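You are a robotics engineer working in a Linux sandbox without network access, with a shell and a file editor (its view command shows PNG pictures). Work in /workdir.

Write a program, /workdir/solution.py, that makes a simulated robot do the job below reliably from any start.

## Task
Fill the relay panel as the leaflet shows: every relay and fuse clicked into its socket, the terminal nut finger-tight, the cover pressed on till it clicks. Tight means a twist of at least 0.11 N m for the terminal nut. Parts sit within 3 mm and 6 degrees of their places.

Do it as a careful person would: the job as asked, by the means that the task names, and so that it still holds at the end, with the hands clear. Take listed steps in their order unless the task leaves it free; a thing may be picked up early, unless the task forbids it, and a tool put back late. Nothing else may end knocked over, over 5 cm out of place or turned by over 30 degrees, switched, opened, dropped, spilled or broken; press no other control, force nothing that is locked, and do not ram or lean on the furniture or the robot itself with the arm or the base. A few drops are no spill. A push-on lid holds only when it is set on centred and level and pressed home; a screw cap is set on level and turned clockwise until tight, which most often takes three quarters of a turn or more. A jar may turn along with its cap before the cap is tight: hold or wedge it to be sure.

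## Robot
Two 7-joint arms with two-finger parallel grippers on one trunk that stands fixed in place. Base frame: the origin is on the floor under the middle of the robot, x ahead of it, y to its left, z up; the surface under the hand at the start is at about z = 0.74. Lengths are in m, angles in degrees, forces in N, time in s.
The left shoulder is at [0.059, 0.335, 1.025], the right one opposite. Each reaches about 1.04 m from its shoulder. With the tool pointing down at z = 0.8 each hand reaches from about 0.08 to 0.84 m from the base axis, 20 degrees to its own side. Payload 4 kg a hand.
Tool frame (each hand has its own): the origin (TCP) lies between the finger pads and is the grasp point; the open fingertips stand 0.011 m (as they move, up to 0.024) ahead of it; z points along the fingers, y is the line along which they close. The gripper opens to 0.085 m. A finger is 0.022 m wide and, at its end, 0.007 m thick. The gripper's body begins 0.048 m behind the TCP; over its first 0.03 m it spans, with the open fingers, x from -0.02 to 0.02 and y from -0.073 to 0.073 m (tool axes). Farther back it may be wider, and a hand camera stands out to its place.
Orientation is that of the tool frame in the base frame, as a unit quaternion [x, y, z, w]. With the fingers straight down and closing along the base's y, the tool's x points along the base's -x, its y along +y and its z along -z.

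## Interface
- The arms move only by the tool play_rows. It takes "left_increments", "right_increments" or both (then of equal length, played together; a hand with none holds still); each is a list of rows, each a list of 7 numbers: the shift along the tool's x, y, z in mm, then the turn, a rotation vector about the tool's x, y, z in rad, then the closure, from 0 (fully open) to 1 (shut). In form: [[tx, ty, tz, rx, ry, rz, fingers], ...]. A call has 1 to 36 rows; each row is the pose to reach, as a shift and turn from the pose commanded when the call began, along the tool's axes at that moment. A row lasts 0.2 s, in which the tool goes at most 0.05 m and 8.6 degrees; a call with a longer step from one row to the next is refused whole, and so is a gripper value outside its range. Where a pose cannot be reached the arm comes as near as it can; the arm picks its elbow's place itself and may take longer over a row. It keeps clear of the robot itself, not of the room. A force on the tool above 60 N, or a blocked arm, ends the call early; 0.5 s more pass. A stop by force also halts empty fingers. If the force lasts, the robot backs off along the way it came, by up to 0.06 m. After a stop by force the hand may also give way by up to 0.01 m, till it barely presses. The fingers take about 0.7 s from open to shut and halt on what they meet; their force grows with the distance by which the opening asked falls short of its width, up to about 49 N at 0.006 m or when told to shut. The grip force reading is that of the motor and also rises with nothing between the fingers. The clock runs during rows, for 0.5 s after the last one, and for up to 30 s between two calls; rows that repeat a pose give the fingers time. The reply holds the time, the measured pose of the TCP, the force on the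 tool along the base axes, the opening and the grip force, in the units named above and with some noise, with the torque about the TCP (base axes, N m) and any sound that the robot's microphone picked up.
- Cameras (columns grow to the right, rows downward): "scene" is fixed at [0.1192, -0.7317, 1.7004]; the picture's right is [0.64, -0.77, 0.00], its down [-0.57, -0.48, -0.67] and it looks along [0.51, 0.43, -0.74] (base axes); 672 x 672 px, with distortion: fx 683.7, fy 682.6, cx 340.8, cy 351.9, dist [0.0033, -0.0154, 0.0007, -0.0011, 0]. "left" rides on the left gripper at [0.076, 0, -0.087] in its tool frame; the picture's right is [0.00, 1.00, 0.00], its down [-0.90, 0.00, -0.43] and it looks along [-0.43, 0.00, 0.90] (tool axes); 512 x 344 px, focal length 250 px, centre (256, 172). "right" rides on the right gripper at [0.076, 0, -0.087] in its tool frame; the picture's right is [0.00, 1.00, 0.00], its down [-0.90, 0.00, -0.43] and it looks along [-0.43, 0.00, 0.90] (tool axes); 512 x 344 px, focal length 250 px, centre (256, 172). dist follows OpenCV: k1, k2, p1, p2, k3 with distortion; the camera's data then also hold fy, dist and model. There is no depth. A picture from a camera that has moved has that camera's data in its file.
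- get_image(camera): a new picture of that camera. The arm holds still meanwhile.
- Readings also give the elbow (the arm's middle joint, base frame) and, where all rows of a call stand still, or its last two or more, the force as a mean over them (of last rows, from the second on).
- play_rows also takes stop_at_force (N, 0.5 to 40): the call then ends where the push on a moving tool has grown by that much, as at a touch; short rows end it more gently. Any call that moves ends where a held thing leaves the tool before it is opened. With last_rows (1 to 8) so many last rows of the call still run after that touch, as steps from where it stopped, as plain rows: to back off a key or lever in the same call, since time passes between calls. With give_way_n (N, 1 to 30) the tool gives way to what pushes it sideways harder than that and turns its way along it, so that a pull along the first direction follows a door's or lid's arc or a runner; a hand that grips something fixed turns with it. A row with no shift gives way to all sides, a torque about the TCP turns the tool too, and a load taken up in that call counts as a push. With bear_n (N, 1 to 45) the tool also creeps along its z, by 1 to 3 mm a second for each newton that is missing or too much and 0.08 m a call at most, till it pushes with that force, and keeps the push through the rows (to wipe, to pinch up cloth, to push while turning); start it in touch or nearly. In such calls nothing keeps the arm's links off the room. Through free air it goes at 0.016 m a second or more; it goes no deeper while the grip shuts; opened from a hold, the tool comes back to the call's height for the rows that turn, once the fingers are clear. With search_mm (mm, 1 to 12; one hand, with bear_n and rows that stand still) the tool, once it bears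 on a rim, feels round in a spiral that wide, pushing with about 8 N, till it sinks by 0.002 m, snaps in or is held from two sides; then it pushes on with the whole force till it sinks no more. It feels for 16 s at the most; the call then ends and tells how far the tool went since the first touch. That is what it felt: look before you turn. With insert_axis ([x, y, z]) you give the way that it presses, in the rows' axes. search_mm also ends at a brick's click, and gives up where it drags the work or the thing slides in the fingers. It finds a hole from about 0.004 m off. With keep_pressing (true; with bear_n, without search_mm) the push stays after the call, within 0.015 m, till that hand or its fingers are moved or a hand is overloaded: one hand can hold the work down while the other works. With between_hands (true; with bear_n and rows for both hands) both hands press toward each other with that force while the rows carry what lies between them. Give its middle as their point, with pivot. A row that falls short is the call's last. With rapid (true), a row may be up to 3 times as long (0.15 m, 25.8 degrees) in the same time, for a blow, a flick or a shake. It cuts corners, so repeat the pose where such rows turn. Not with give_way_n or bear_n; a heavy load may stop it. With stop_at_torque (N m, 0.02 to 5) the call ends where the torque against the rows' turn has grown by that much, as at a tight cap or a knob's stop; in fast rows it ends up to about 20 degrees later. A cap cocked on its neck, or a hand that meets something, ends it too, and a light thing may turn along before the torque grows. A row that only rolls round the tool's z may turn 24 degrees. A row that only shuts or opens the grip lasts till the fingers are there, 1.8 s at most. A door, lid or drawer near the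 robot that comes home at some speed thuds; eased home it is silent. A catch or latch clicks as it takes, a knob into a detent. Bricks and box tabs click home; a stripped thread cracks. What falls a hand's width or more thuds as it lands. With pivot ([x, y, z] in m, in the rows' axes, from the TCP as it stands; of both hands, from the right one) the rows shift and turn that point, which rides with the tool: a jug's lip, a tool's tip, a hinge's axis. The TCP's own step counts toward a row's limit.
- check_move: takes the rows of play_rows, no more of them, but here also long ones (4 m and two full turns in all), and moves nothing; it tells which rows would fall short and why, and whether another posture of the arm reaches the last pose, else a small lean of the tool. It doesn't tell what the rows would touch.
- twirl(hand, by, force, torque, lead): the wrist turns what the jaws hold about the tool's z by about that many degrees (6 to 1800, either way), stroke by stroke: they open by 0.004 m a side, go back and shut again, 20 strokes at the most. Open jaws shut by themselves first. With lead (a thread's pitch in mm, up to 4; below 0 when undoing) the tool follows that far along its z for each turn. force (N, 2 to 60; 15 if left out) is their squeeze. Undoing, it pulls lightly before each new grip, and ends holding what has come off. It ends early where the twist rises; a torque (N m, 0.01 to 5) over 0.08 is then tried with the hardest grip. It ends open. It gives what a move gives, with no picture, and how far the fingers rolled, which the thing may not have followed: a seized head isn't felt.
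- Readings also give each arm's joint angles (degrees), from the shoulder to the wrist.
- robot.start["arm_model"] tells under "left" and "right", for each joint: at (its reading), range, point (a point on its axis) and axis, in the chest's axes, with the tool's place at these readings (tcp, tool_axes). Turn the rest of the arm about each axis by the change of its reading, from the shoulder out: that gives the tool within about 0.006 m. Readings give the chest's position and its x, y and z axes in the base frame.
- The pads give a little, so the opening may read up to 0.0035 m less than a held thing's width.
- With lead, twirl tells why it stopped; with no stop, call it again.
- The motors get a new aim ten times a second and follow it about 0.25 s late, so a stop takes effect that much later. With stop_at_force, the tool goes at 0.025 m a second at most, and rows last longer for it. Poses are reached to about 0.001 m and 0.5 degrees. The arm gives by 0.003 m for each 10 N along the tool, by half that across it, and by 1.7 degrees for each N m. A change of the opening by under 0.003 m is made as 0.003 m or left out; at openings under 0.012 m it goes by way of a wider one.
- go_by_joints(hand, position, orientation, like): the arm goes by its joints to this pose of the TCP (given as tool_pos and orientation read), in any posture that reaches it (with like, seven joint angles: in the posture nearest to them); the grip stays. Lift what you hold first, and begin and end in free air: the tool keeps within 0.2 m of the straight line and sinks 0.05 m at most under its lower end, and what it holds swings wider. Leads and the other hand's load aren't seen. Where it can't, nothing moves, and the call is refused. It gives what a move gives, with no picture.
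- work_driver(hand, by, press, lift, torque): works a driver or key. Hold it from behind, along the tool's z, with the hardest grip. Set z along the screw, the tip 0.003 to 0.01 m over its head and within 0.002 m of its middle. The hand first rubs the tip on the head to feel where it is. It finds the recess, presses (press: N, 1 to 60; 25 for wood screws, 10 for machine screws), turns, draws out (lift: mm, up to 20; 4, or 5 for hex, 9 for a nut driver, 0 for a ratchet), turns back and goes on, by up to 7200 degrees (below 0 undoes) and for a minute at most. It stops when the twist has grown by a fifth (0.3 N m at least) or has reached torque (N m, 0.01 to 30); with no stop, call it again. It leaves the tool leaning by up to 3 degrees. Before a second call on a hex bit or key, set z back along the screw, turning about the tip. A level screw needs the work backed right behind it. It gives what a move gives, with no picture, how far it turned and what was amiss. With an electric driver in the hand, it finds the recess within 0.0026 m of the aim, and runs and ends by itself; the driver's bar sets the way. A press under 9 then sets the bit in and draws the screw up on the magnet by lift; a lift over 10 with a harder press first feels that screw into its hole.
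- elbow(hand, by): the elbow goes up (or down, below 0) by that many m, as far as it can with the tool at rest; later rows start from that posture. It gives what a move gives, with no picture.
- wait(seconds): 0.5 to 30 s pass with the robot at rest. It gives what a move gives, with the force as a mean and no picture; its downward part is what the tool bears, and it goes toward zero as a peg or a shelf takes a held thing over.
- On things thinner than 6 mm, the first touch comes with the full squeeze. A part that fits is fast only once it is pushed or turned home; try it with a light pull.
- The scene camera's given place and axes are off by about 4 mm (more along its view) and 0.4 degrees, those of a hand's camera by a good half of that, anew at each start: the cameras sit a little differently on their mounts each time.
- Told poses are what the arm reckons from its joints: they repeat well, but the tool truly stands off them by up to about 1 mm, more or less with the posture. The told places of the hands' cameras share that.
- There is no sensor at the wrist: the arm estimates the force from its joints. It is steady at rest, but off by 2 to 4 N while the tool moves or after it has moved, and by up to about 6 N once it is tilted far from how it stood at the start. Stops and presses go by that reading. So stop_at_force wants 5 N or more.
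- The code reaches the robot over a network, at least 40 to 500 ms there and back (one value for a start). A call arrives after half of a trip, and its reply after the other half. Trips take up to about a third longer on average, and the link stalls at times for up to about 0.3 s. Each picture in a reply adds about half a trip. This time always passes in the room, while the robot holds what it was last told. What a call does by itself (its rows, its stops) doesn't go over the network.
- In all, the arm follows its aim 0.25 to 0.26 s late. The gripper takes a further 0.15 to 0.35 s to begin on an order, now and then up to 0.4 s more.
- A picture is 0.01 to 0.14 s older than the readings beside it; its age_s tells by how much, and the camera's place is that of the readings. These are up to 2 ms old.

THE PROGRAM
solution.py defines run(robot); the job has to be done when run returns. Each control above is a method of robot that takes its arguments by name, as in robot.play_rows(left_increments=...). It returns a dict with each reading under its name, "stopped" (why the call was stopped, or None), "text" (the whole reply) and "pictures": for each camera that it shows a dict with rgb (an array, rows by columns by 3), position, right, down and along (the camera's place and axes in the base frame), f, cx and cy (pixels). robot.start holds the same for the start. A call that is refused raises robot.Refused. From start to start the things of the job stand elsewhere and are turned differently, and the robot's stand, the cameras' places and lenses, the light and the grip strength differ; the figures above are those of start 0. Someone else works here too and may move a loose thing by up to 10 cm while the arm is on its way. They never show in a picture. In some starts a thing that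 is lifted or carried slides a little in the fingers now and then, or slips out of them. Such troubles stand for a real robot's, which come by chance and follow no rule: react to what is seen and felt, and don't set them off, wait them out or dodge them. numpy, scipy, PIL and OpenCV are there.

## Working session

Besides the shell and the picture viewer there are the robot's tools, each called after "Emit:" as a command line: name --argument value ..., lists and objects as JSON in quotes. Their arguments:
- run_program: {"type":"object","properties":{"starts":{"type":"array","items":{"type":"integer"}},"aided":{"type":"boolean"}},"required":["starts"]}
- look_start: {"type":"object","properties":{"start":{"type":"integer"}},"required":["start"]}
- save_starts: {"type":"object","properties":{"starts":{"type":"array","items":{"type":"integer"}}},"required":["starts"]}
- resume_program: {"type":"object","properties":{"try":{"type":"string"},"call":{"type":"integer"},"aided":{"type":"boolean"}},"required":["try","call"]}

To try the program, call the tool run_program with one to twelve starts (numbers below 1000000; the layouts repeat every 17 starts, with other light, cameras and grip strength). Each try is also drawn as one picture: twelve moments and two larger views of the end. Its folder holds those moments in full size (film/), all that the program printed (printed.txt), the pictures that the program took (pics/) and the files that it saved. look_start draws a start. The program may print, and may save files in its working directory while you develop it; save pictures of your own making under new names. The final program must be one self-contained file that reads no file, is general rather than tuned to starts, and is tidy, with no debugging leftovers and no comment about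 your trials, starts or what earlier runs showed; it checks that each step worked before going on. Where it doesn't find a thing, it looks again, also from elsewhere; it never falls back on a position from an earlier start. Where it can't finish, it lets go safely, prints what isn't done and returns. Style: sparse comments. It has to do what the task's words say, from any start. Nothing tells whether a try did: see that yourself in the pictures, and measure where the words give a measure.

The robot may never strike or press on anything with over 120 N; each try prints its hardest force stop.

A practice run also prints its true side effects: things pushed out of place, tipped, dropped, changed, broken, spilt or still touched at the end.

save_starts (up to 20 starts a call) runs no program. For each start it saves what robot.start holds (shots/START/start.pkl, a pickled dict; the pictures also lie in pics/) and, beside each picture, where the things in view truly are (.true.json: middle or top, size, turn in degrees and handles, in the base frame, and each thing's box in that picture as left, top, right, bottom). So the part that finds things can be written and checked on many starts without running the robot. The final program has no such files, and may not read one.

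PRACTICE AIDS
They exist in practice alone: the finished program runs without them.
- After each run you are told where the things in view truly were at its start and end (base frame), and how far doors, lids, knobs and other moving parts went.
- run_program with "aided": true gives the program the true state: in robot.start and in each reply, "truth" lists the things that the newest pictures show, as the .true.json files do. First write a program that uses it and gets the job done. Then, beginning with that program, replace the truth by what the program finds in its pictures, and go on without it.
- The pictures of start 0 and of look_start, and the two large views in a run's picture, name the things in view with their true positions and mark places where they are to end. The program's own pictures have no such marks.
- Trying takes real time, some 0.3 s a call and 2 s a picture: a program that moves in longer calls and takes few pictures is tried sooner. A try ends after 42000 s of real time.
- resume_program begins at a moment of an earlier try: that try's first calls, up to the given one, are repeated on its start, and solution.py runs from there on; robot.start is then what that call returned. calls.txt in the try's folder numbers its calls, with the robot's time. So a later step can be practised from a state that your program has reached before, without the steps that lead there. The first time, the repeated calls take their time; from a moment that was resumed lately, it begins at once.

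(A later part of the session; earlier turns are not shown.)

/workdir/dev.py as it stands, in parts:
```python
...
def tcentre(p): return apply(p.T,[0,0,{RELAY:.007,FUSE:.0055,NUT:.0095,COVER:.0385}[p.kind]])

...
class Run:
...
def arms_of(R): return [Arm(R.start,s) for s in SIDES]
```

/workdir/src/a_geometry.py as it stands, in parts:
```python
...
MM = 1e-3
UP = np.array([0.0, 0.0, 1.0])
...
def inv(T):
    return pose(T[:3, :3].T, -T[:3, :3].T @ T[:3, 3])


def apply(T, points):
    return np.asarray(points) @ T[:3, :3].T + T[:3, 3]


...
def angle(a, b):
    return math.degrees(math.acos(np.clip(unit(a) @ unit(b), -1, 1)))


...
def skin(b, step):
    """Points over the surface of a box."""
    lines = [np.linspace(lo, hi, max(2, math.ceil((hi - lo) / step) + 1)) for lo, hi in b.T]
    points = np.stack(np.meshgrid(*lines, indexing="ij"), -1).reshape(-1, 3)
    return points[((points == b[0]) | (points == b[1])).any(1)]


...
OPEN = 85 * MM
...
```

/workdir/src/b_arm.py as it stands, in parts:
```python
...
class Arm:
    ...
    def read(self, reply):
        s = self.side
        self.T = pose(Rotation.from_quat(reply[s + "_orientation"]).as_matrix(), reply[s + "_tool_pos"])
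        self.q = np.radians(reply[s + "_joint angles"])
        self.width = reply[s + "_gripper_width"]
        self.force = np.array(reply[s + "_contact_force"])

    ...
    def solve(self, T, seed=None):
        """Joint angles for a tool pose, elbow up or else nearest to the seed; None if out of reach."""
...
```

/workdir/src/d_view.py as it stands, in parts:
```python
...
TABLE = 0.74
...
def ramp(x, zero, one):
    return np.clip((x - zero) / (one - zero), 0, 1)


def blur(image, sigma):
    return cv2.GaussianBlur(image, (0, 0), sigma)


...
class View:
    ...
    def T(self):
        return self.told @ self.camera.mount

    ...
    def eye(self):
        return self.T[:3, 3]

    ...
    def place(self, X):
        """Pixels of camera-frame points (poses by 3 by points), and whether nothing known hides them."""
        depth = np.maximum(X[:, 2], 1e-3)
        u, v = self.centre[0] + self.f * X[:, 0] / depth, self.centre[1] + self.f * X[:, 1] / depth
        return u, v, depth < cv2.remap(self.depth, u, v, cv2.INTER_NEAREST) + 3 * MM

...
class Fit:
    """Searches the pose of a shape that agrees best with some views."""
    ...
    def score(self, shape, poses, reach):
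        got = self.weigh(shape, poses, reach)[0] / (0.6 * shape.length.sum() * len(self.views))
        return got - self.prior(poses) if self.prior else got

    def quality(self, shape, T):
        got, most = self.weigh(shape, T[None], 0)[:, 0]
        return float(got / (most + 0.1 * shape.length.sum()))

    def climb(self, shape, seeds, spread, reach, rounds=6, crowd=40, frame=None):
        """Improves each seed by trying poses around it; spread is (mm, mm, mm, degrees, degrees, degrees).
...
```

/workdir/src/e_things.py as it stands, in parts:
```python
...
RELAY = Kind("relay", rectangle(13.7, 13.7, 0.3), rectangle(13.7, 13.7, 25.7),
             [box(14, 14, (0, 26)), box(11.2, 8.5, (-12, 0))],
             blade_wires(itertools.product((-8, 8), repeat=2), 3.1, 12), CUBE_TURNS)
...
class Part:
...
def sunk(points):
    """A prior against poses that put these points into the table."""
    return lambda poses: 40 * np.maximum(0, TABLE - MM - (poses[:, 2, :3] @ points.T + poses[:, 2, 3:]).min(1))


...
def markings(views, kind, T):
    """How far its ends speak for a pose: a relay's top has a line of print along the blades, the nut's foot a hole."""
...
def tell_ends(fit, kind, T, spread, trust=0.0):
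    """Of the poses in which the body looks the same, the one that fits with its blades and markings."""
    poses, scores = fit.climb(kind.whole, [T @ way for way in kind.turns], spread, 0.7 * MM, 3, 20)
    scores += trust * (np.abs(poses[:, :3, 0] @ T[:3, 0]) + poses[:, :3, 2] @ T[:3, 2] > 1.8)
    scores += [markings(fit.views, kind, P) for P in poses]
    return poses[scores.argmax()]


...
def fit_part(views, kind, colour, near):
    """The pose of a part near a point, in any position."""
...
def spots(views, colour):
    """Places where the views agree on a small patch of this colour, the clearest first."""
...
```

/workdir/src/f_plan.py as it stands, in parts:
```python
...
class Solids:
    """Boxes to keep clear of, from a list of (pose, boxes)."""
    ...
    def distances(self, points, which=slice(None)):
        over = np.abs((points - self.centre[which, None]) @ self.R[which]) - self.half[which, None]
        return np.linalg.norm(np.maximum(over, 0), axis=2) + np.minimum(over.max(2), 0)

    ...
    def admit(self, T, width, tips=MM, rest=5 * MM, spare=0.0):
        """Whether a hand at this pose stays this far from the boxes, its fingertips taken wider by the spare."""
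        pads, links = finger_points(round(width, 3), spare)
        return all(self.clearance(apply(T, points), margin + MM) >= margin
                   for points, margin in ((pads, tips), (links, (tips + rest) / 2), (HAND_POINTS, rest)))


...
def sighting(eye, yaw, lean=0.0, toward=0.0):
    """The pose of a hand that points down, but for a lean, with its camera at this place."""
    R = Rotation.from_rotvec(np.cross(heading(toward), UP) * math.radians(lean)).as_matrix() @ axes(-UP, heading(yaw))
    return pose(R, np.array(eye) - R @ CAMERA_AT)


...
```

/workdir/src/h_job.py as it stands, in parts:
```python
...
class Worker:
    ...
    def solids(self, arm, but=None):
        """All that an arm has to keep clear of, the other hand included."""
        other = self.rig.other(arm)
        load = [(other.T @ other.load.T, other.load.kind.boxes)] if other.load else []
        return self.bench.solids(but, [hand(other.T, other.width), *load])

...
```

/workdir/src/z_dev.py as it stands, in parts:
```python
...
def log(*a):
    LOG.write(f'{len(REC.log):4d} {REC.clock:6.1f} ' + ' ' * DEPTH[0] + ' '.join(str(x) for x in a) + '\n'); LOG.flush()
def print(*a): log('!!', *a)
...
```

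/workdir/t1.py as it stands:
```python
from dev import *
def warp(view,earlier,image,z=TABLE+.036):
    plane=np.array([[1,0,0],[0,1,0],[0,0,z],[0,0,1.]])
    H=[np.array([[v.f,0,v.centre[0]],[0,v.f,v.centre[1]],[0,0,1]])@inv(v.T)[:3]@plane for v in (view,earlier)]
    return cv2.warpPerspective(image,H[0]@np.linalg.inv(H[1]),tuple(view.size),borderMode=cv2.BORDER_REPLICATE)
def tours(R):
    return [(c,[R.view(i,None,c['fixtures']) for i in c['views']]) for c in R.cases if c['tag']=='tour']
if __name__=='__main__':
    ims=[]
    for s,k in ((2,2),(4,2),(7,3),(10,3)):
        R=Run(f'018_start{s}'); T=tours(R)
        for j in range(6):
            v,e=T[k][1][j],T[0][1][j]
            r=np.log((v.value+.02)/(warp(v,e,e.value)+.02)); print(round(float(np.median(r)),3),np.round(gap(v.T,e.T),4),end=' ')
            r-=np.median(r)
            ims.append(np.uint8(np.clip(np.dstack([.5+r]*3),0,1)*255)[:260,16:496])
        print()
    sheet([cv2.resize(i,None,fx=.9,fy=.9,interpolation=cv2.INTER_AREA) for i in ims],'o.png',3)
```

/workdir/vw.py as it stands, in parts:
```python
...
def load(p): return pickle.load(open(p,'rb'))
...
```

View /workdir/o.png

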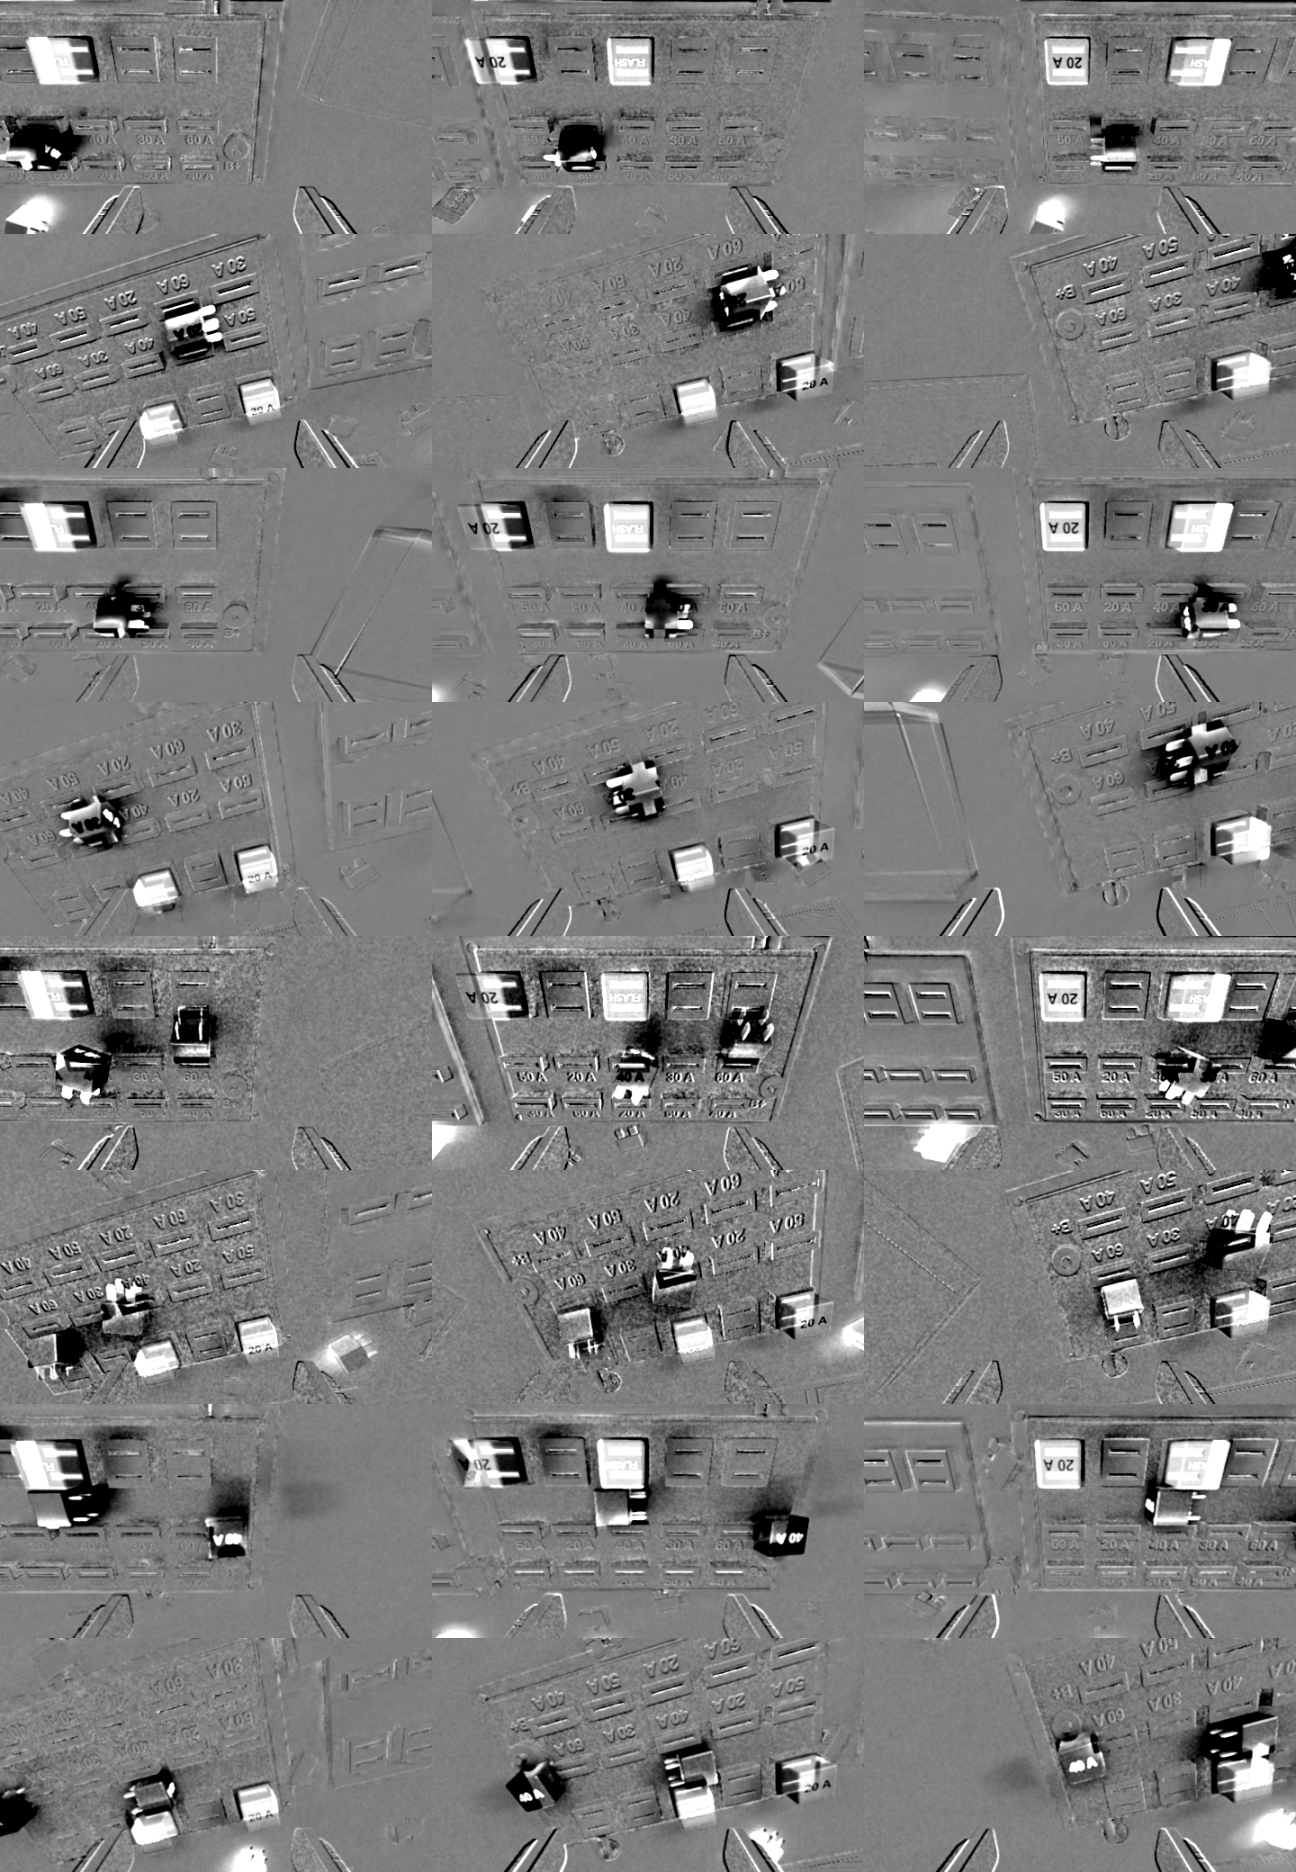

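```bash
cd /workdir && grep -l 'out of reach' runs/018_start*/log.txt; grep -B6 -A3 'out of reach' runs/018_start*/log.txt | head -40 | cut -c1-170; cat > t2.py <<'E'
from t1 import *
import sys
MODE=sys.argv[1:] 
def compare(v,e):
    before=warp(v,e,e.value); before=before*np.median(v.value/(before+1e-3))+.03; now=v.value+.03
    k=np.ones((3,3))
    d=np.maximum(now/cv2.dilate(before,k),cv2.erode(before,k)/now)
    v.changed=cv2.morphologyEx(ramp(blur(d,1),1.05,1.2),cv2.MORPH_CLOSE,np.ones((7,7)))
    if 'sub' in MODE: v.edges=v.edges-warp(v,e,e.edges)*(1-v.changed[...,None])
    if 'mul' in MODE: v.edges=v.edges*blur(cv2.dilate(v.changed,k),1)[...,None]
    v.mask=lambda colour,v=v:v.changed
for s in (0,1,2,3,4,6,7,9,10,12,15,16):
    R=Run(f'018_start{s}'); T=tours(R)
    for k in range(1,len(T)):
        c,V=T[k]
        if len(V)!=len(T[0][1]): continue
        for v,e in zip(V,T[0][1]): compare(v,e)
        ts={}
        for v in V:
            for t in v.truth:
                p=apply(inv(R.panel),t['centre'])
                if 'relay' in t['name'] and 'cover' not in t['name'] and 'leaf' not in t['name'] and p[2]>.03 and not (t['tilt']<1 and abs(p[2]-.05)<.002): ts[t['name'],*np.round(p*200)]=t
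        ts=list(ts.values()); out=[]; hit=set()
        for near,merit in spots(V,'black')[:8]:
            if not (np.abs(apply(inv(R.panel),near)[:2])<(.085,.14)).all(): continue
            p=fit_part(V,RELAY,'grey' if 'g' in MODE else 'black',near)
            t=min(ts,key=lambda t:np.linalg.norm(tcentre(p)-t['centre']),default=None); err=np.linalg.norm(tcentre(p)-t['centre'])*1e3 if t else 99
            if err<25: hit.add(id(t))
            out.append(f"[m{merit:.2f} q{p.quality:.2f} "+(f"{t['name'][0]} e{err:.0f} t{angle(p.T[:3,2],UP)-t['tilt']:.0f}]" if err<25 else 'FALSE]'))
        print(s,c['what'],*out,*['MISS' for t in ts if id(t) not in hit])
E
(OMP_NUM_THREADS=1 python t2.py > a.txt &  OMP_NUM_THREADS=1 python t2.py mul > b.txt; wait); cat a.txt; echo; cat b.txt
```

```text
runs/018_start4/log.txt
runs/018_start4/log.txt-  99  246.1  plan -> purple relay at [0.722 0.152 0.759] q0.60 tilt179 err [ 0.2 -0.3 -0.1] t180 left pass c2.2 w28 o44 lean11
runs/018_start4/log.txt-  99  246.1  pick purple relay
runs/018_start4/log.txt- 103  255.9   plan -> purple relay at [0.722 0.152 0.759] q0.60 tilt179 err [ 0.2 -0.3 -0.1] t180 left pass c2.1 w28 o44 lean11
runs/018_start4/log.txt- 106  263.2   close_on -> 28.1 F[-1.   0.1  1.6]
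runs/018_start4/log.txt- 108  266.3  hand_over left
runs/018_start4/log.txt- 108  266.3   note detour=[0.46 0.02 0.86]
runs/018_start4/log.txt: 113  287.6  !! Setback: the right hand did not get there (out of reach).
runs/018_start4/log.txt- 113  287.6  hand_over left
runs/018_start4/log.txt: 119  300.4  !! Setback: the right hand did not get there (out of reach).
runs/018_start4/log.txt- 119  300.4  hand_over left
runs/018_start4/log.txt: 125  313.2  !! Setback: the right hand did not get there (out of reach).
runs/018_start4/log.txt- 125  313.2  lay_down left
runs/018_start4/log.txt- 133  329.1  plan -> purple relay at [0.389 0.07  0.762] q0.60 tilt120 err [-70.6  61.8 -88.6] t95 left pass c1.0 w28 o44 lean10
runs/018_start4/log.txt- 133  329.1  pick purple relay
0 seated
0 black [m0.42 q0.06 b e11 t-67]
0 black [m0.43 q0.06 b e12 t-72]
0 grey [m0.31 q0.12 b e22 t-51] [m0.26 q0.30 g e1 t-1]
1 seated
1 black [m0.34 q0.19 FALSE] [m0.31 q0.15 b e1 t-2]
1 black [m0.34 q0.20 FALSE] [m0.33 q0.20 FALSE]
1 grey [m0.34 q0.19 FALSE] [m0.32 q0.11 FALSE]
2 seated
2 black [m0.45 q0.21 b e1 t-2]
2 black [m0.45 q0.21 b e1 t-3] [m0.44 q0.15 b e15 t-52]
2 grey [m0.42 q0.20 b e1 t-2] [m0.29 q0.34 g e1 t2] [m0.27 q0.06 FALSE] MISS
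3 black
3 black
3 grey
4 seated MISS
4 black [m0.44 q0.10 b e16 t-53] MISS
4 black [m0.43 q0.08 b e16 t-52] [m0.42 q0.18 b e10 t-136] MISS
4 grey [m0.42 q0.16 b e10 t-136] [m0.32 q0.21 b e1 t0] [m0.30 q0.30 g e1 t-1] MISS
6 seated MISS
6 black [m0.33 q0.08 FALSE] MISS MISS
6 black [m0.33 q0.08 b e24 t-97] [m0.32 q0.09 FALSE] [m0.31 q0.03 FALSE] MISS MISS
6 grey [m0.38 q0.37 g e1 t-0] [m0.32 q0.08 b e22 t-102] [m0.26 q0.03 FALSE] MISS
7 seated MISS MISS
7 black [m0.40 q0.11 b e18 t-95] MISS MISS
7 black [m0.36 q0.06 b e8 t-98] [m0.31 q0.10 b e3 t-1] [m0.24 q0.17 FALSE] MISS MISS
7 grey [m0.40 q0.23 b e1 t1] [m0.33 q0.28 g e1 t-2] MISS MISS MISS
9 seated
9 black [m0.40 q0.17 b e1 t0]
9 black [m0.30 q0.17 b e2 t1] [m0.29 q0.04 b e22 t-42]
9 grey [m0.30 q0.03 b e10 t-47] [m0.26 q0.32 g e2 t1] MISS
10 seated MISS
10 black [m0.42 q0.30 b e2 t-1] MISS
10 black [m0.41 q0.08 b e24 t30] [m0.35 q0.17 b e20 t-70] MISS
10 grey [m0.41 q0.30 b e2 t-1] [m0.35 q0.13 b e12 t-86] MISS
12 seated
12 black [m0.37 q0.19 b e2 t1]
12 black [m0.34 q0.15 b e6 t-0]
12 grey [m0.39 q0.39 g e1 t1] [m0.30 q0.09 b e5 t-45] [m0.29 q0.12 b e2 t-3]
15 black [m0.42 q0.16 b e11 t-88] [m0.41 q0.12 b e17 t-77]
15 black [m0.36 q0.23 b e2 t-0] [m0.34 q0.13 b e17 t-70]
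15 grey [m0.34 q0.14 b e16 t-75] [m0.34 q0.23 b e2 t-0]
16 seated MISS
16 black [m0.42 q0.11 b e10 t-42] MISS
16 black [m0.43 q0.10 b e11 t-40] MISS
16 grey [m0.46 q0.41 g e11 t-177] [m0.41 q0.15 b e2 t1] MISS

0 seated
0 black [m0.42 q0.07 b e11 t-67]
0 black [m0.43 q0.04 b e12 t-71]
0 grey [m0.31 q0.11 b e25 t-64] [m0.26 q0.30 g e1 t-1]
1 seated
1 black [m0.34 q0.20 FALSE] [m0.31 q0.08 b e5 t33]
1 black [m0.34 q0.20 FALSE] [m0.33 q0.12 FALSE]
1 grey [m0.34 q0.20 FALSE] [m0.32 q0.12 FALSE]
2 seated
2 black [m0.45 q0.18 b e1 t-2]
2 black [m0.45 q0.19 b e1 t-3] [m0.44 q0.13 b e11 t-55]
2 grey [m0.42 q0.17 b e1 t-2] [m0.29 q0.34 g e1 t1] [m0.27 q0.07 FALSE] MISS
3 black
3 black
3 grey
4 seated MISS
4 black [m0.44 q0.13 b e19 t-29] MISS
4 black [m0.43 q0.12 b e20 t-30] [m0.42 q0.12 b e10 t-130] MISS
4 grey [m0.42 q0.11 b e11 t-125] [m0.32 q0.19 b e1 t1] [m0.30 q0.23 g e8 t-60] MISS
6 seated MISS
6 black [m0.33 q0.09 FALSE] MISS MISS
6 black [m0.33 q0.02 b e15 t-82] [m0.32 q0.09 FALSE] [m0.31 q0.02 FALSE] MISS MISS
6 grey [m0.38 q0.36 g e1 t-0] [m0.32 q0.03 b e13 t-70] [m0.26 q0.05 FALSE] MISS
7 seated MISS MISS
7 black [m0.40 q0.11 b e18 t-95] MISS MISS
7 black [m0.36 q0.06 b e1 t0] [m0.31 q0.05 b e8 t-88] [m0.24 q0.13 FALSE] MISS MISS
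7 grey [m0.40 q0.22 b e1 t0] [m0.33 q0.28 g e0 t-2] MISS MISS MISS
9 seated
9 black [m0.40 q0.15 b e1 t1]
9 black [m0.30 q0.16 b e2 t1] [m0.29 q0.05 b e23 t-50]
9 grey [m0.30 q0.05 b e14 t-55] [m0.26 q0.29 g e2 t1] MISS
10 seated MISS
10 black [m0.42 q0.29 b e1 t-1] MISS
10 black [m0.41 q0.07 b e20 t23] [m0.35 q0.15 b e20 t-70] MISS
10 grey [m0.41 q0.29 b e2 t-1] [m0.35 q0.16 b e21 t-83] MISS
12 seated
12 black [m0.37 q0.14 b e3 t7]
12 black [m0.34 q0.12 b e3 t-6]
12 grey [m0.39 q0.36 g e1 t0] [m0.30 q0.08 b e4 t-53] [m0.29 q0.12 b e6 t-6]
15 black [m0.42 q0.15 b e12 t-89] [m0.41 q0.12 b e17 t-77]
15 black [m0.36 q0.22 b e2 t-0] [m0.34 q0.12 b e17 t-70]
15 grey [m0.34 q0.13 b e16 t-78] [m0.34 q0.22 b e2 t-0]
16 seated MISS
16 black [m0.42 q0.10 b e10 t-42] MISS
16 black [m0.43 q0.10 b e10 t-42] MISS
16 grey [m0.46 q0.39 g e11 t-178] [m0.41 q0.15 b e2 t1] MISS
```

```bash
cd /workdir && cat > t2.py <<'E'
from t1 import *
import sys
MODE=dict(a.split('=') for a in sys.argv[1:]); G=lambda k,d:type(d)(MODE.get(k,d))
def structure(im,floor):
    gx,gy=cv2.Scharr(im,-1,1,0)/32,cv2.Scharr(im,-1,0,1)/32
    slope=np.hypot(gx,gy); strength=slope/(cv2.dilate(slope,np.ones((5,5)))+2.5*np.median(slope)+floor)
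    return np.dstack([gx*gx-gy*gy,2*gx*gy])*(strength/(slope**2+1e-12))[...,None]
def compare(v,e):
    before=warp(v,e,e.value); before=before*np.median(v.value/(before+1e-3))+.03; now=v.value+.03
    k=np.ones((3,3))
    d=np.maximum(now/cv2.dilate(before,k),cv2.erode(before,k)/now)
    v.changed=cv2.morphologyEx(ramp(blur(d,1),1.05,1.2),cv2.MORPH_CLOSE,np.ones((7,7)))
    m=G('edges','')
    if m=='log': v.edges=structure(np.log(now),.004)
    if m=='logsub':
        a,b=structure(np.log(now),.004),structure(np.log(before),.004)
        v.edges=a*(1-np.clip((a*b).sum(2)/((a*a).sum(2)+1e-6),0,1))[...,None]
    if m=='sub':
        a,b=v.edges,warp(v,e,e.edges)
        v.edges=a*(1-np.clip((a*b).sum(2)/((a*a).sum(2)+1e-6),0,1))[...,None]
    v.mask=lambda colour,v=v:v.changed
def fit2(views,near,kind=RELAY):
    fit=Fit(views,'black',near,sunk(kind.tips[:8])); fit.tinted=G('tint',.3)
    n=G('n',4000); turns=Rotation.from_quat(fit.random.standard_normal((n,4))).as_matrix()
    seeds=np.tile(np.eye(4),(n,1,1)); near=np.r_[near[:2],TABLE+.053]
    seeds[:,:3,:3],seeds[:,:3,3]=turns,near+fit.random.standard_normal((n,3))*(.007,.007,.004)-turns@kind.middle
    sh=kind.bare
    seeds=seeds[np.argsort(-fit.score(sh,seeds,G('r1',2.5)*MM))[:G('keep',30)]]
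    seeds,_=fit.climb(sh,seeds,(3,3,3,9,9,9),1.5*MM,5,30)
    seeds,_=fit.climb(sh,seeds[:8],(1.5,1.5,1.5,6,6,6),.7*MM)
    T=[tell_ends(fit,kind,s,(.6,.6,.6,2,2,2)) for s in seeds[:G('ends',1)]]
    T=fit.climb(kind.whole,T,(.8,.8,.8,3,3,3),0,6,60)[0][0]
    return Part(kind,'black',T,fit.quality(kind.bare,T))
def cases():
  for s in (0,1,2,3,4,6,7,9,10,12,15,16):
    R=Run(f'018_start{s}'); T=tours(R)
    for k in range(1,len(T)):
        c,V=T[k]
        if len(V)!=len(T[0][1]): continue
        ts={}; seated=[apply(F,(0,0,.007)) for F,b in c['fixtures'] if b[0].tolist()==RELAY.boxes[0].tolist()]
        for v in V:
            for t in v.truth:
                p=apply(inv(R.panel),t['centre'])
                if 'panel relay' in t['name'] and p[2]>.03 and all(np.linalg.norm(a-t['centre'])>.006 for a in seated): ts[t['name'],*np.round(p*100)]=t
        yield s,c,R,V,T[0][1],list(ts.values())
if __name__=='__main__':
  good=bad=0; Q=[];FQ=[]; t0=time.time()
  for s,c,R,V,E,ts in cases():
        if c['what']=='grey' and not G('all',0): continue
        for v,e in zip(V,E): compare(v,e)
        out=[]; hit=set()
        for near,merit in spots(V,'black')[:8]:
            if not (np.abs(apply(inv(R.panel),near)[:2])<(.085,.14)).all(): continue
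            p=fit2(V,near)
            t=min(ts,key=lambda t:np.linalg.norm(tcentre(p)-t['centre']),default=None); err=np.linalg.norm(tcentre(p)-t['centre'])*1e3 if t else 99
            if err<3: hit.add(id(t)); Q.append(p.quality)
            elif err>25: FQ.append(p.quality)
            out.append(f"[m{merit:.2f} q{p.quality:.2f} "+(f"{t['name'][0]} e{err:.0f} t{angle(p.T[:3,2],UP)-t['tilt']:.0f}]" if err<25 else f'FALSE {np.round(apply(inv(R.panel),p.at)*1e3)}]'))
        good+=len(hit); bad+=len(ts)-len(hit)
        if G('v',0): print(s,c['what'],*out,*['MISS' for t in ts if id(t) not in hit])
  print(MODE,good,bad,np.sort(Q)[:6],np.sort(FQ)[::-1][:6],round(time.time()-t0))
E
export OMP_NUM_THREADS=1; (python t2.py; python t2.py edges=sub; python t2.py edges=sub tint=0.0) & (python t2.py edges=log; python t2.py edges=logsub v=1 > a.txt; python t2.py edges=logsub tint=0.0 ); wait; cat a.txt
```

```text
{} 25 3 [0.032 0.037 0.04  0.058 0.078 0.085] [0.347 0.179 0.173 0.056] 19
{'edges': 'log'} 25 3 [0.069 0.07  0.081 0.085 0.126 0.13 ] [0.226 0.225 0.131 0.08 ] 19
{'edges': 'sub'} 25 3 [-0.015 -0.01   0.005  0.02   0.041  0.042] [ 0.109  0.085  0.004 -0.001 -0.03 ] 20
{'edges': 'sub', 'tint': '0.0'} 24 4 [-0.087 -0.033 -0.028  0.005  0.012  0.013] [ 0.318  0.074  0.047  0.047 -0.149] 20
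{'edges': 'logsub', 'tint': '0.0'} 23 5 [-0.012 -0.008 -0.003  0.019  0.032  0.038] [ 0.125  0.057  0.04   0.035 -0.144] 21
0 seated
0 black [m0.42 q0.10 b e2 t0]
0 black [m0.43 q0.13 b e2 t0]
1 seated
1 black [m0.34 q0.11 b e1 t-5] [m0.31 q0.13 b e1 t-2]
1 black [m0.34 q0.11 FALSE [12. 24. 48.]] [m0.33 q0.14 FALSE [12. 25. 47.]]
2 seated
2 black [m0.45 q0.12 b e1 t-1]
2 black [m0.45 q0.12 b e1 t-2] [m0.44 q0.10 b e2 t-2]
3 black
3 black
4 seated
4 black [m0.44 q0.15 b e1 t2]
4 black [m0.43 q0.15 b e1 t2] [m0.42 q0.15 b e1 t0]
6 seated
6 black [m0.33 q0.20 b e2 t0]
6 black [m0.33 q0.04 b e3 t-1] [m0.32 q0.20 b e1 t0] [m0.31 q0.00 FALSE [47. -1. 51.]]
7 seated
7 black [m0.40 q0.03 b e1 t-0]
7 black [m0.36 q0.01 b e1 t-1] [m0.31 q0.04 b e2 t1] [m0.24 q-0.02 FALSE [ 13. -32.  34.]]
9 seated
9 black [m0.40 q0.10 b e1 t-0]
9 black [m0.30 q0.11 b e2 t1] [m0.29 q0.05 b e1 t-2]
10 seated
10 black [m0.42 q0.24 b e2 t-1]
10 black [m0.41 q0.24 b e3 t-0] [m0.35 q0.03 b e4 t-75] MISS
12 seated
12 black [m0.37 q0.10 b e1 t1]
12 black [m0.34 q0.09 b e1 t1]
15 black [m0.42 q0.12 b e12 t-89] [m0.41 q0.13 b e12 t-90] MISS
15 black [m0.36 q0.13 b e2 t0] [m0.34 q0.11 b e11 t-91] MISS
16 seated
16 black [m0.42 q0.10 b e2 t1]
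16 black [m0.43 q0.09 b e2 t-0]
{'edges': 'logsub', 'v': '1'} 25 3 [0.011 0.025 0.035 0.042 0.05  0.087] [ 0.145  0.111  0.002 -0.022] 21
```

```bash
cd /workdir && python - <<'E'
s=open('t2.py').read()
s=s.replace("def fit2(views,near,kind=RELAY):\n    fit=Fit(views,'black',near,sunk(kind.tips[:8]));","""def share(views,T):
    got=n=0
    for v in views:
        u,w,free=v.place(np.float32(apply(inv(v.T)@T,RELAY.filling).T[None])); got+=(cv2.remap(v.changed,u,w,cv2.INTER_LINEAR)*free).sum(); n+=free.sum()
    return got/(n+1)
def fit2(views,near,solids,kind=RELAY):
    pts=np.r_[kind.tips[:8],skin(kind.body,.014)] if G('pts',0) else kind.tips[:8]
    def prior(poses):
        P=(poses[:,:3,:3]@pts.T+poses[:,:3,3:]).transpose(0,2,1)
        d=solids.distances(P.reshape(-1,3),solids.distances(near[None])[:,0]<.05).min(0).reshape(len(poses),-1).min(1)
        return G('pw',0.)*np.maximum(0,-d-1.5*MM)
    fit=Fit(views,'black',near,prior);""")
s=s.replace("p=fit2(V,near)","p=fit2(V,near,Solids(c['fixtures'])); p.quality=share(V,p.T) if G('share',0) else p.quality")
s=s.replace("    T=fit.climb(kind.whole,T,(.8,.8,.8,3,3,3),0,6,60)[0][0]\n","    T,sc=fit.climb(kind.whole,T,(.8,.8,.8,3,3,3),0,6,60); T=T[np.argmax(sc+[G('mk',1.)*markings(views,kind,P) for P in T])]\n")
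s=s.replace("if err<3:","if err<3.5:")
open('t2.py','w').write(s)
E
export OMP_NUM_THREADS=1; (python t2.py all=1; python t2.py all=1 ends=4;  python t2.py all=1 ends=4 pw=20.;  python t2.py all=1 pw=20.;python t2.py all=1 ends=4 tint=.6 ) & (python t2.py all=1 edges=log; python t2.py all=1 edges=log ends=4;  python t2.py all=1 edges=log ends=4 pw=20.; python t2.py all=1 edges=sub ends=4; python t2.py all=1 ends=4 share=1 v=1 > a.txt ); wait; cat a.txt
```

```text
{'all': '1'} 44 8 [0.032 0.037 0.04  0.049 0.058 0.066] [0.347 0.179 0.173 0.171 0.136 0.13 ] 30
{'all': '1', 'edges': 'log'} 44 8 [0.069 0.07  0.081 0.084 0.085 0.113] [0.226 0.225 0.216 0.21  0.143 0.131] 31
{'all': '1', 'ends': '4'} 45 7 [0.03  0.034 0.035 0.041 0.044 0.044] [0.344 0.179 0.172 0.147 0.144 0.128] 36
{'all': '1', 'edges': 'log', 'ends': '4'} 44 8 [0.068 0.069 0.076 0.08  0.086 0.113] [0.239 0.225 0.223 0.201 0.142 0.127] 37
{'all': '1', 'ends': '4', 'pw': '20.'} 45 7 [0.029 0.034 0.037 0.039 0.045 0.049] [0.347 0.18  0.175 0.145 0.127 0.122] 36
{'all': '1', 'edges': 'log', 'ends': '4', 'pw': '20.'} 44 8 [0.067 0.068 0.07  0.074 0.08  0.085] [ 0.23   0.222  0.175  0.159  0.122 -0.006] 37
{'all': '1', 'pw': '20.'} 44 8 [0.03  0.039 0.039 0.047 0.05  0.065] [0.347 0.173 0.17  0.141 0.135 0.121] 30
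{'all': '1', 'edges': 'sub', 'ends': '4'} 44 8 [-0.015 -0.01  -0.001  0.023  0.026  0.038] [0.107 0.105 0.083 0.08  0.027 0.018] 39
{'all': '1', 'ends': '4', 'tint': '.6'} 42 10 [0.054 0.06  0.08  0.082 0.106 0.107] [0.19  0.189 0.182 0.151 0.133 0.132] 38
0 seated
0 black [m0.42 q0.89 b e2 t1]
0 black [m0.43 q0.90 b e2 t0]
0 grey [m0.31 q0.89 b e2 t1] [m0.26 q0.96 g e1 t-1]
1 seated
1 black [m0.34 q0.89 b e2 t-5] [m0.31 q0.89 b e1 t0]
1 black [m0.34 q0.92 FALSE [13. 23. 50.]] [m0.33 q0.92 FALSE [12. 25. 48.]]
1 grey [m0.34 q0.91 FALSE [13. 23. 50.]] [m0.32 q0.91 FALSE [12. 25. 47.]]
2 seated
2 black [m0.45 q0.95 b e1 t-1]
2 black [m0.45 q0.95 b e1 t-2] [m0.44 q0.92 b e2 t-2]
2 grey [m0.42 q0.95 b e2 t-1] [m0.29 q0.96 g e1 t2] [m0.27 q0.76 b e1 t-0]
3 black
3 black
3 grey
4 seated
4 black [m0.44 q0.89 b e1 t1]
4 black [m0.43 q0.89 b e1 t2] [m0.42 q0.89 b e1 t-1]
4 grey [m0.42 q0.87 b e1 t-3] [m0.32 q0.93 b e1 t1] [m0.30 q0.99 g e1 t-1]
6 seated
6 black [m0.33 q0.90 b e2 t0]
6 black [m0.33 q0.83 b e3 t-0] [m0.32 q0.90 b e2 t0] [m0.31 q0.93 FALSE [46. 14. 56.]]
6 grey [m0.38 q0.98 g e1 t-0] [m0.32 q0.84 b e2 t1] [m0.26 q0.78 FALSE [48.  2. 49.]]
7 seated
7 black [m0.40 q0.85 b e1 t1]
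7 black [m0.36 q0.83 b e1 t-1] [m0.31 q0.80 b e1 t3] [m0.24 q0.83 FALSE [ 14. -32.  33.]]
7 grey [m0.40 q0.91 b e1 t0] [m0.33 q1.00 g e1 t-1] MISS
9 seated
9 black [m0.40 q0.85 b e1 t0]
9 black [m0.30 q0.84 b e2 t1] [m0.29 q0.83 b e1 t-1]
9 grey [m0.30 q0.86 b e2 t1] [m0.26 q0.95 g e2 t1] MISS
10 seated
10 black [m0.42 q0.93 b e2 t-1]
10 black [m0.41 q0.93 b e2 t-1] [m0.35 q0.72 b e2 t-78]
10 grey [m0.41 q0.93 b e2 t-0] [m0.35 q0.71 b e5 t-67] MISS
12 seated
12 black [m0.37 q0.96 b e1 t2]
12 black [m0.34 q0.96 b e1 t1]
12 grey [m0.39 q0.89 g e1 t0] [m0.30 q0.97 b e1 t1] [m0.29 q0.97 b e1 t1]
15 black [m0.42 q0.90 b e11 t-87] [m0.41 q0.90 b e11 t-87] MISS
15 black [m0.36 q0.96 b e2 t0] [m0.34 q0.90 b e11 t-90] MISS
15 grey [m0.34 q0.90 b e12 t-90] [m0.34 q0.95 b e2 t0] MISS
16 seated
16 black [m0.42 q0.87 b e2 t-0]
16 black [m0.43 q0.87 b e2 t-0]
16 grey [m0.46 q0.97 g e12 t-178] [m0.41 q0.88 b e2 t1] MISS
{'all': '1', 'ends': '4', 'share': '1', 'v': '1'} 45 7 [0.724 0.761 0.798 0.825 0.828 0.832] [0.932 0.92  0.919 0.908 0.907 0.825] 37
```

```bash
cd /workdir && cat > t.py <<'E'
from dev import *
def panel_poses(arm, panel):
    eyes = [(55, y, 0) for y in (-95, 0, 95)] + [(-55, y, -165 * arm.sign) for y in (95, 0, -95)]
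    return [sighting(apply(panel, (x * MM, y * MM, 0.225)), yaw) for x, y, yaw in eyes]
for s in (0,1,3,15,16):
    R=Run(f'018_start{s}'); c=[c for c in R.cases if c['tag']=='tour'][0]; A=arms_of(R); S=Solids(c['fixtures'])
    print(s,R.panel[:2,3],[[(int(a.solve(T) is not None),int(S.admit(T,OPEN,.015,.012))) for T in panel_poses(a,R.panel)] for a in A])
R=Run('018_start4')
for i in range(105,116):
    n,kw,r=R.L[i]
    print(i+1,n,{k:(np.round(v,3).tolist() if k!='hand' and k!='camera' else v) for k,v in kw.items() if 'incr' not in k},[(k[:5],np.round(v[-1],2).tolist(),len(v)) for k,v in kw.items() if 'incr' in k])
    if not isinstance(r,str) and n!='get_image': print('    ',r['left_tool_pos'],r['right_tool_pos'],r['right_joint angles'],[l for l in r['text'].splitlines() if not l.startswith(('left','right','clock','chest'))])
E
python t.py
```

```text
0 [ 0.621 -0.211] [[(0, 1), (0, 1), (1, 1), (0, 1), (0, 1), (0, 1)], [(1, 1), (1, 1), (1, 1), (1, 1), (1, 1), (1, 1)]]
1 [0.62 0.04] [[(1, 1), (1, 1), (1, 1), (1, 1), (1, 1), (1, 1)], [(1, 1), (1, 1), (0, 1), (0, 1), (1, 1), (1, 1)]]
3 [ 0.62  -0.161] [[(0, 1), (0, 1), (1, 1), (1, 1), (0, 1), (0, 1)], [(1, 1), (1, 1), (1, 1), (1, 1), (1, 1), (1, 1)]]
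15 [ 0.67  -0.009] [[(0, 1), (1, 1), (1, 1), (1, 1), (1, 1), (0, 1)], [(1, 1), (1, 1), (0, 1), (0, 1), (1, 1), (1, 1)]]
16 [ 0.668 -0.11 ] [[(0, 1), (0, 1), (1, 1), (1, 1), (0, 1), (0, 1)], [(1, 1), (1, 1), (1, 1), (1, 1), (1, 1), (1, 1)]]
106 play_rows {} [('left_', [0.0, 0.0, 0.0, 0.0, 0.0, 0.0, 1.0], 1)]
     [0.719, 0.1528, 0.7706] [0.2901, -0.4803, 1.0203] [-53.7, -2.0, -19.1, 113.4, -1.0, 68.4, 0.1] []
107 play_rows {'stop_at_force': 15} [('left_', [3.66, -0.32, -19.66, 0.0, 0.0, 0.0, 1.0], 4)]
     [0.7196, 0.1534, 0.791] [0.2901, -0.4803, 1.0203] [-53.7, -2.0, -19.1, 113.4, -1.0, 68.4, 0.1] []
108 play_rows {} [('left_', [-3.66, 0.32, -50.34, 0.0, 0.0, 0.0, 1.0], 3)]
     [0.7076, 0.158, 0.8387] [0.2902, -0.4802, 1.0203] [-53.7, -2.0, -19.1, 113.4, -1.0, 68.4, 0.1] []
109 go_by_joints {'hand': 'left', 'position': [0.44, 0.25, 0.88], 'like': [-10.281, 26.643, -30.0, 110.878, 17.833, 47.043, -119.36], 'orientation': [0.707, 0.707, 0.0, 0.0]} []
     [0.4397, 0.2497, 0.8802] [0.2902, -0.4802, 1.0204] [-53.7, -2.0, -19.1, 113.4, -1.0, 68.4, 0.1] []
110 go_by_joints {'hand': 'left', 'position': [0.46, 0.019, 0.855], 'like': [-19.398, 64.088, -30.0, 113.252, -78.0, 49.396, -11.07], 'orientation': [0.561, 0.561, -0.43, 0.43]} []
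     [0.4603, 0.0193, 0.8556] [0.2901, -0.4803, 1.0203] [-53.7, -2.0, -19.1, 113.4, -1.0, 68.4, 0.1] []
111 get_image {'camera': 'left'} []
112 go_by_joints {'hand': 'right', 'position': [0.506, -0.088, 0.87], 'like': [-29.229, 79.019, -31.032, 97.701, -63.497, 69.569, -107.273], 'orientation': [-0.0, 0.674, 0.739, -0.001]} []
     [0.4602, 0.0193, 0.8555] [0.5058, -0.0879, 0.8699] [-29.6, 79.6, -31.8, 97.3, -62.7, 69.2, -107.8] []
113 play_rows {} [('right', [-0.05, -27.68, -2.57, 0.0, 0.0, 0.0, 0.62], 1)]
     [0.4592, 0.0198, 0.8559] [0.5076, -0.0877, 0.8518] [-29.0, 81.8, -31.0, 95.1, -61.8, 69.7, -106.5] ['the right forearm leant on something, up to 47 N', 'hardest press of base, trunk or arm so far: 47 N']
114 play_rows {} [('right', [-0.34, 18.12, 1.72, 0.0, 0.0, 0.0, 0.62], 1)]
     [0.4604, 0.0194, 0.8554] [0.5055, -0.0888, 0.8606] [-29.4, 80.5, -31.1, 96.7, -62.6, 69.5, -107.2] ['the right forearm leant on something, up to 47 N', 'hardest press of base, trunk or arm so far: 47 N']
115 play_rows {} [('right', [0.05, 39.22, 3.79, 0.0, 0.0, 0.0, 0.62], 1)]
     [0.4603, 0.0194, 0.8554] [0.5057, -0.088, 0.8996] [-29.9, 75.4, -32.4, 99.7, -64.2, 69.3, -109.2] ['hardest press of base, trunk or arm so far: 47 N']
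116 go_by_joints {'hand': 'right', 'position': [0.29, -0.48, 1.02], 'like': [-64.728, -1.901, -30.001, 113.25, -1.021, 68.425, -49.221], 'orientation': [0.741, -0.671, -0.0, 0.0]} []
     [0.4603, 0.0194, 0.8555] [0.2896, -0.48, 1.0206] [-59.8, -2.1, -25.1, 113.3, -1.0, 68.4, -49.3] ['hardest press of base, trunk or arm so far: 47 N']
```

```bash
cd /workdir && cat > t.py <<'E'
import glob,pickle,collections,re
C=collections.Counter()
for f in sorted(glob.glob('runs/0[01]*/record.pkl')):
    st,L=pickle.load(open(f,'rb')); n=0
    for i,(name,kw,r) in enumerate(L):
        if isinstance(r,str): continue
        for l in r['text'].splitlines():
            if l.startswith(('left_','right_','clock','chest')): continue
            C[re.sub(r'-?[\d.]+','#',l)[:110]]+=1
            if ('leant' in l or 'struck' in l or 'rammed' in l) and n<2: n+=1; print(f[5:-11],i+1,name,l,r['left_tool_pos'],r['right_tool_pos'])
for k,v in C.most_common(45): print(v,k)
E
python t.py
```

```text
008_start1 61 play_rows the right upper arm leant on something, up to 113 N [0.2998, 0.55, 1.0001] [0.2949, -0.5582, 1.0081]
008_start1 62 play_rows the right upper arm leant on something, up to 125 N [0.2998, 0.55, 1.0002] [0.2879, -0.5656, 1.0174]
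018_start4 113 play_rows the right forearm leant on something, up to 47 N [0.4592, 0.0198, 0.8559] [0.5076, -0.0877, 0.8518]
018_start4 114 play_rows the right forearm leant on something, up to 47 N [0.4604, 0.0194, 0.8554] [0.5055, -0.0888, 0.8606]
12464 right joints allow a turn about the tool's z of: [#, #]
10307 taken
9201 left joints allow a turn about the tool's z of: [#, #]
1051 fingers rolled: #
1051 strokes: #
528 stopped in row # (right hand): the force on the tool changed by as much as was asked; the commanded pose now l
482 heard: snap
391 the right tool went since the first touch: [#, #, #]
377 stops so far: #
367 stopped in row # (right hand): it sank and bears again, or is held from two sides; the commanded pose is now t
290 hardest press of base, trunk or arm so far: # N
125 stopped in row # (left hand): the force on the tool changed by as much as was asked; the commanded pose now li
77 the left tool went since the first touch: [#, #, #]
74 stopped in row # (left hand): it sank and bears again, or is held from two sides; the commanded pose is now th
55 stopped: the twist at the wrist rose to the torque asked for
33 stopped in row # (right hand): the arm was blocked; the commanded pose is now the measured one
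28 stopped in row # (right hand): the torque grew by the amount asked; the commanded pose is now the measured one
22 stopped (left hand): the held thing left the tool; the commanded pose is now the measured one
20 heard: thud
12 stopped (right hand): the held thing left the tool; the commanded pose is now the measured one
10 right hand out of reach, approached as far as the arm can: row # (row #: the arm would meet the other arm; sho
8 stopped in row # (left hand): the held thing left the tool; the commanded pose is now the measured one
6 the right forearm leant on something, up to # N
4 the right upper arm leant on something, up to # N
3 stopped in row # (right hand): the arm was blocked (upper arm on something outside); the commanded pose is now
2 stopped in row # (right hand): the held thing left the tool; the commanded pose is now the measured one
2 heard: thud, thud
1 stopped (right hand): the arm was blocked; the commanded pose is now the measured one
```

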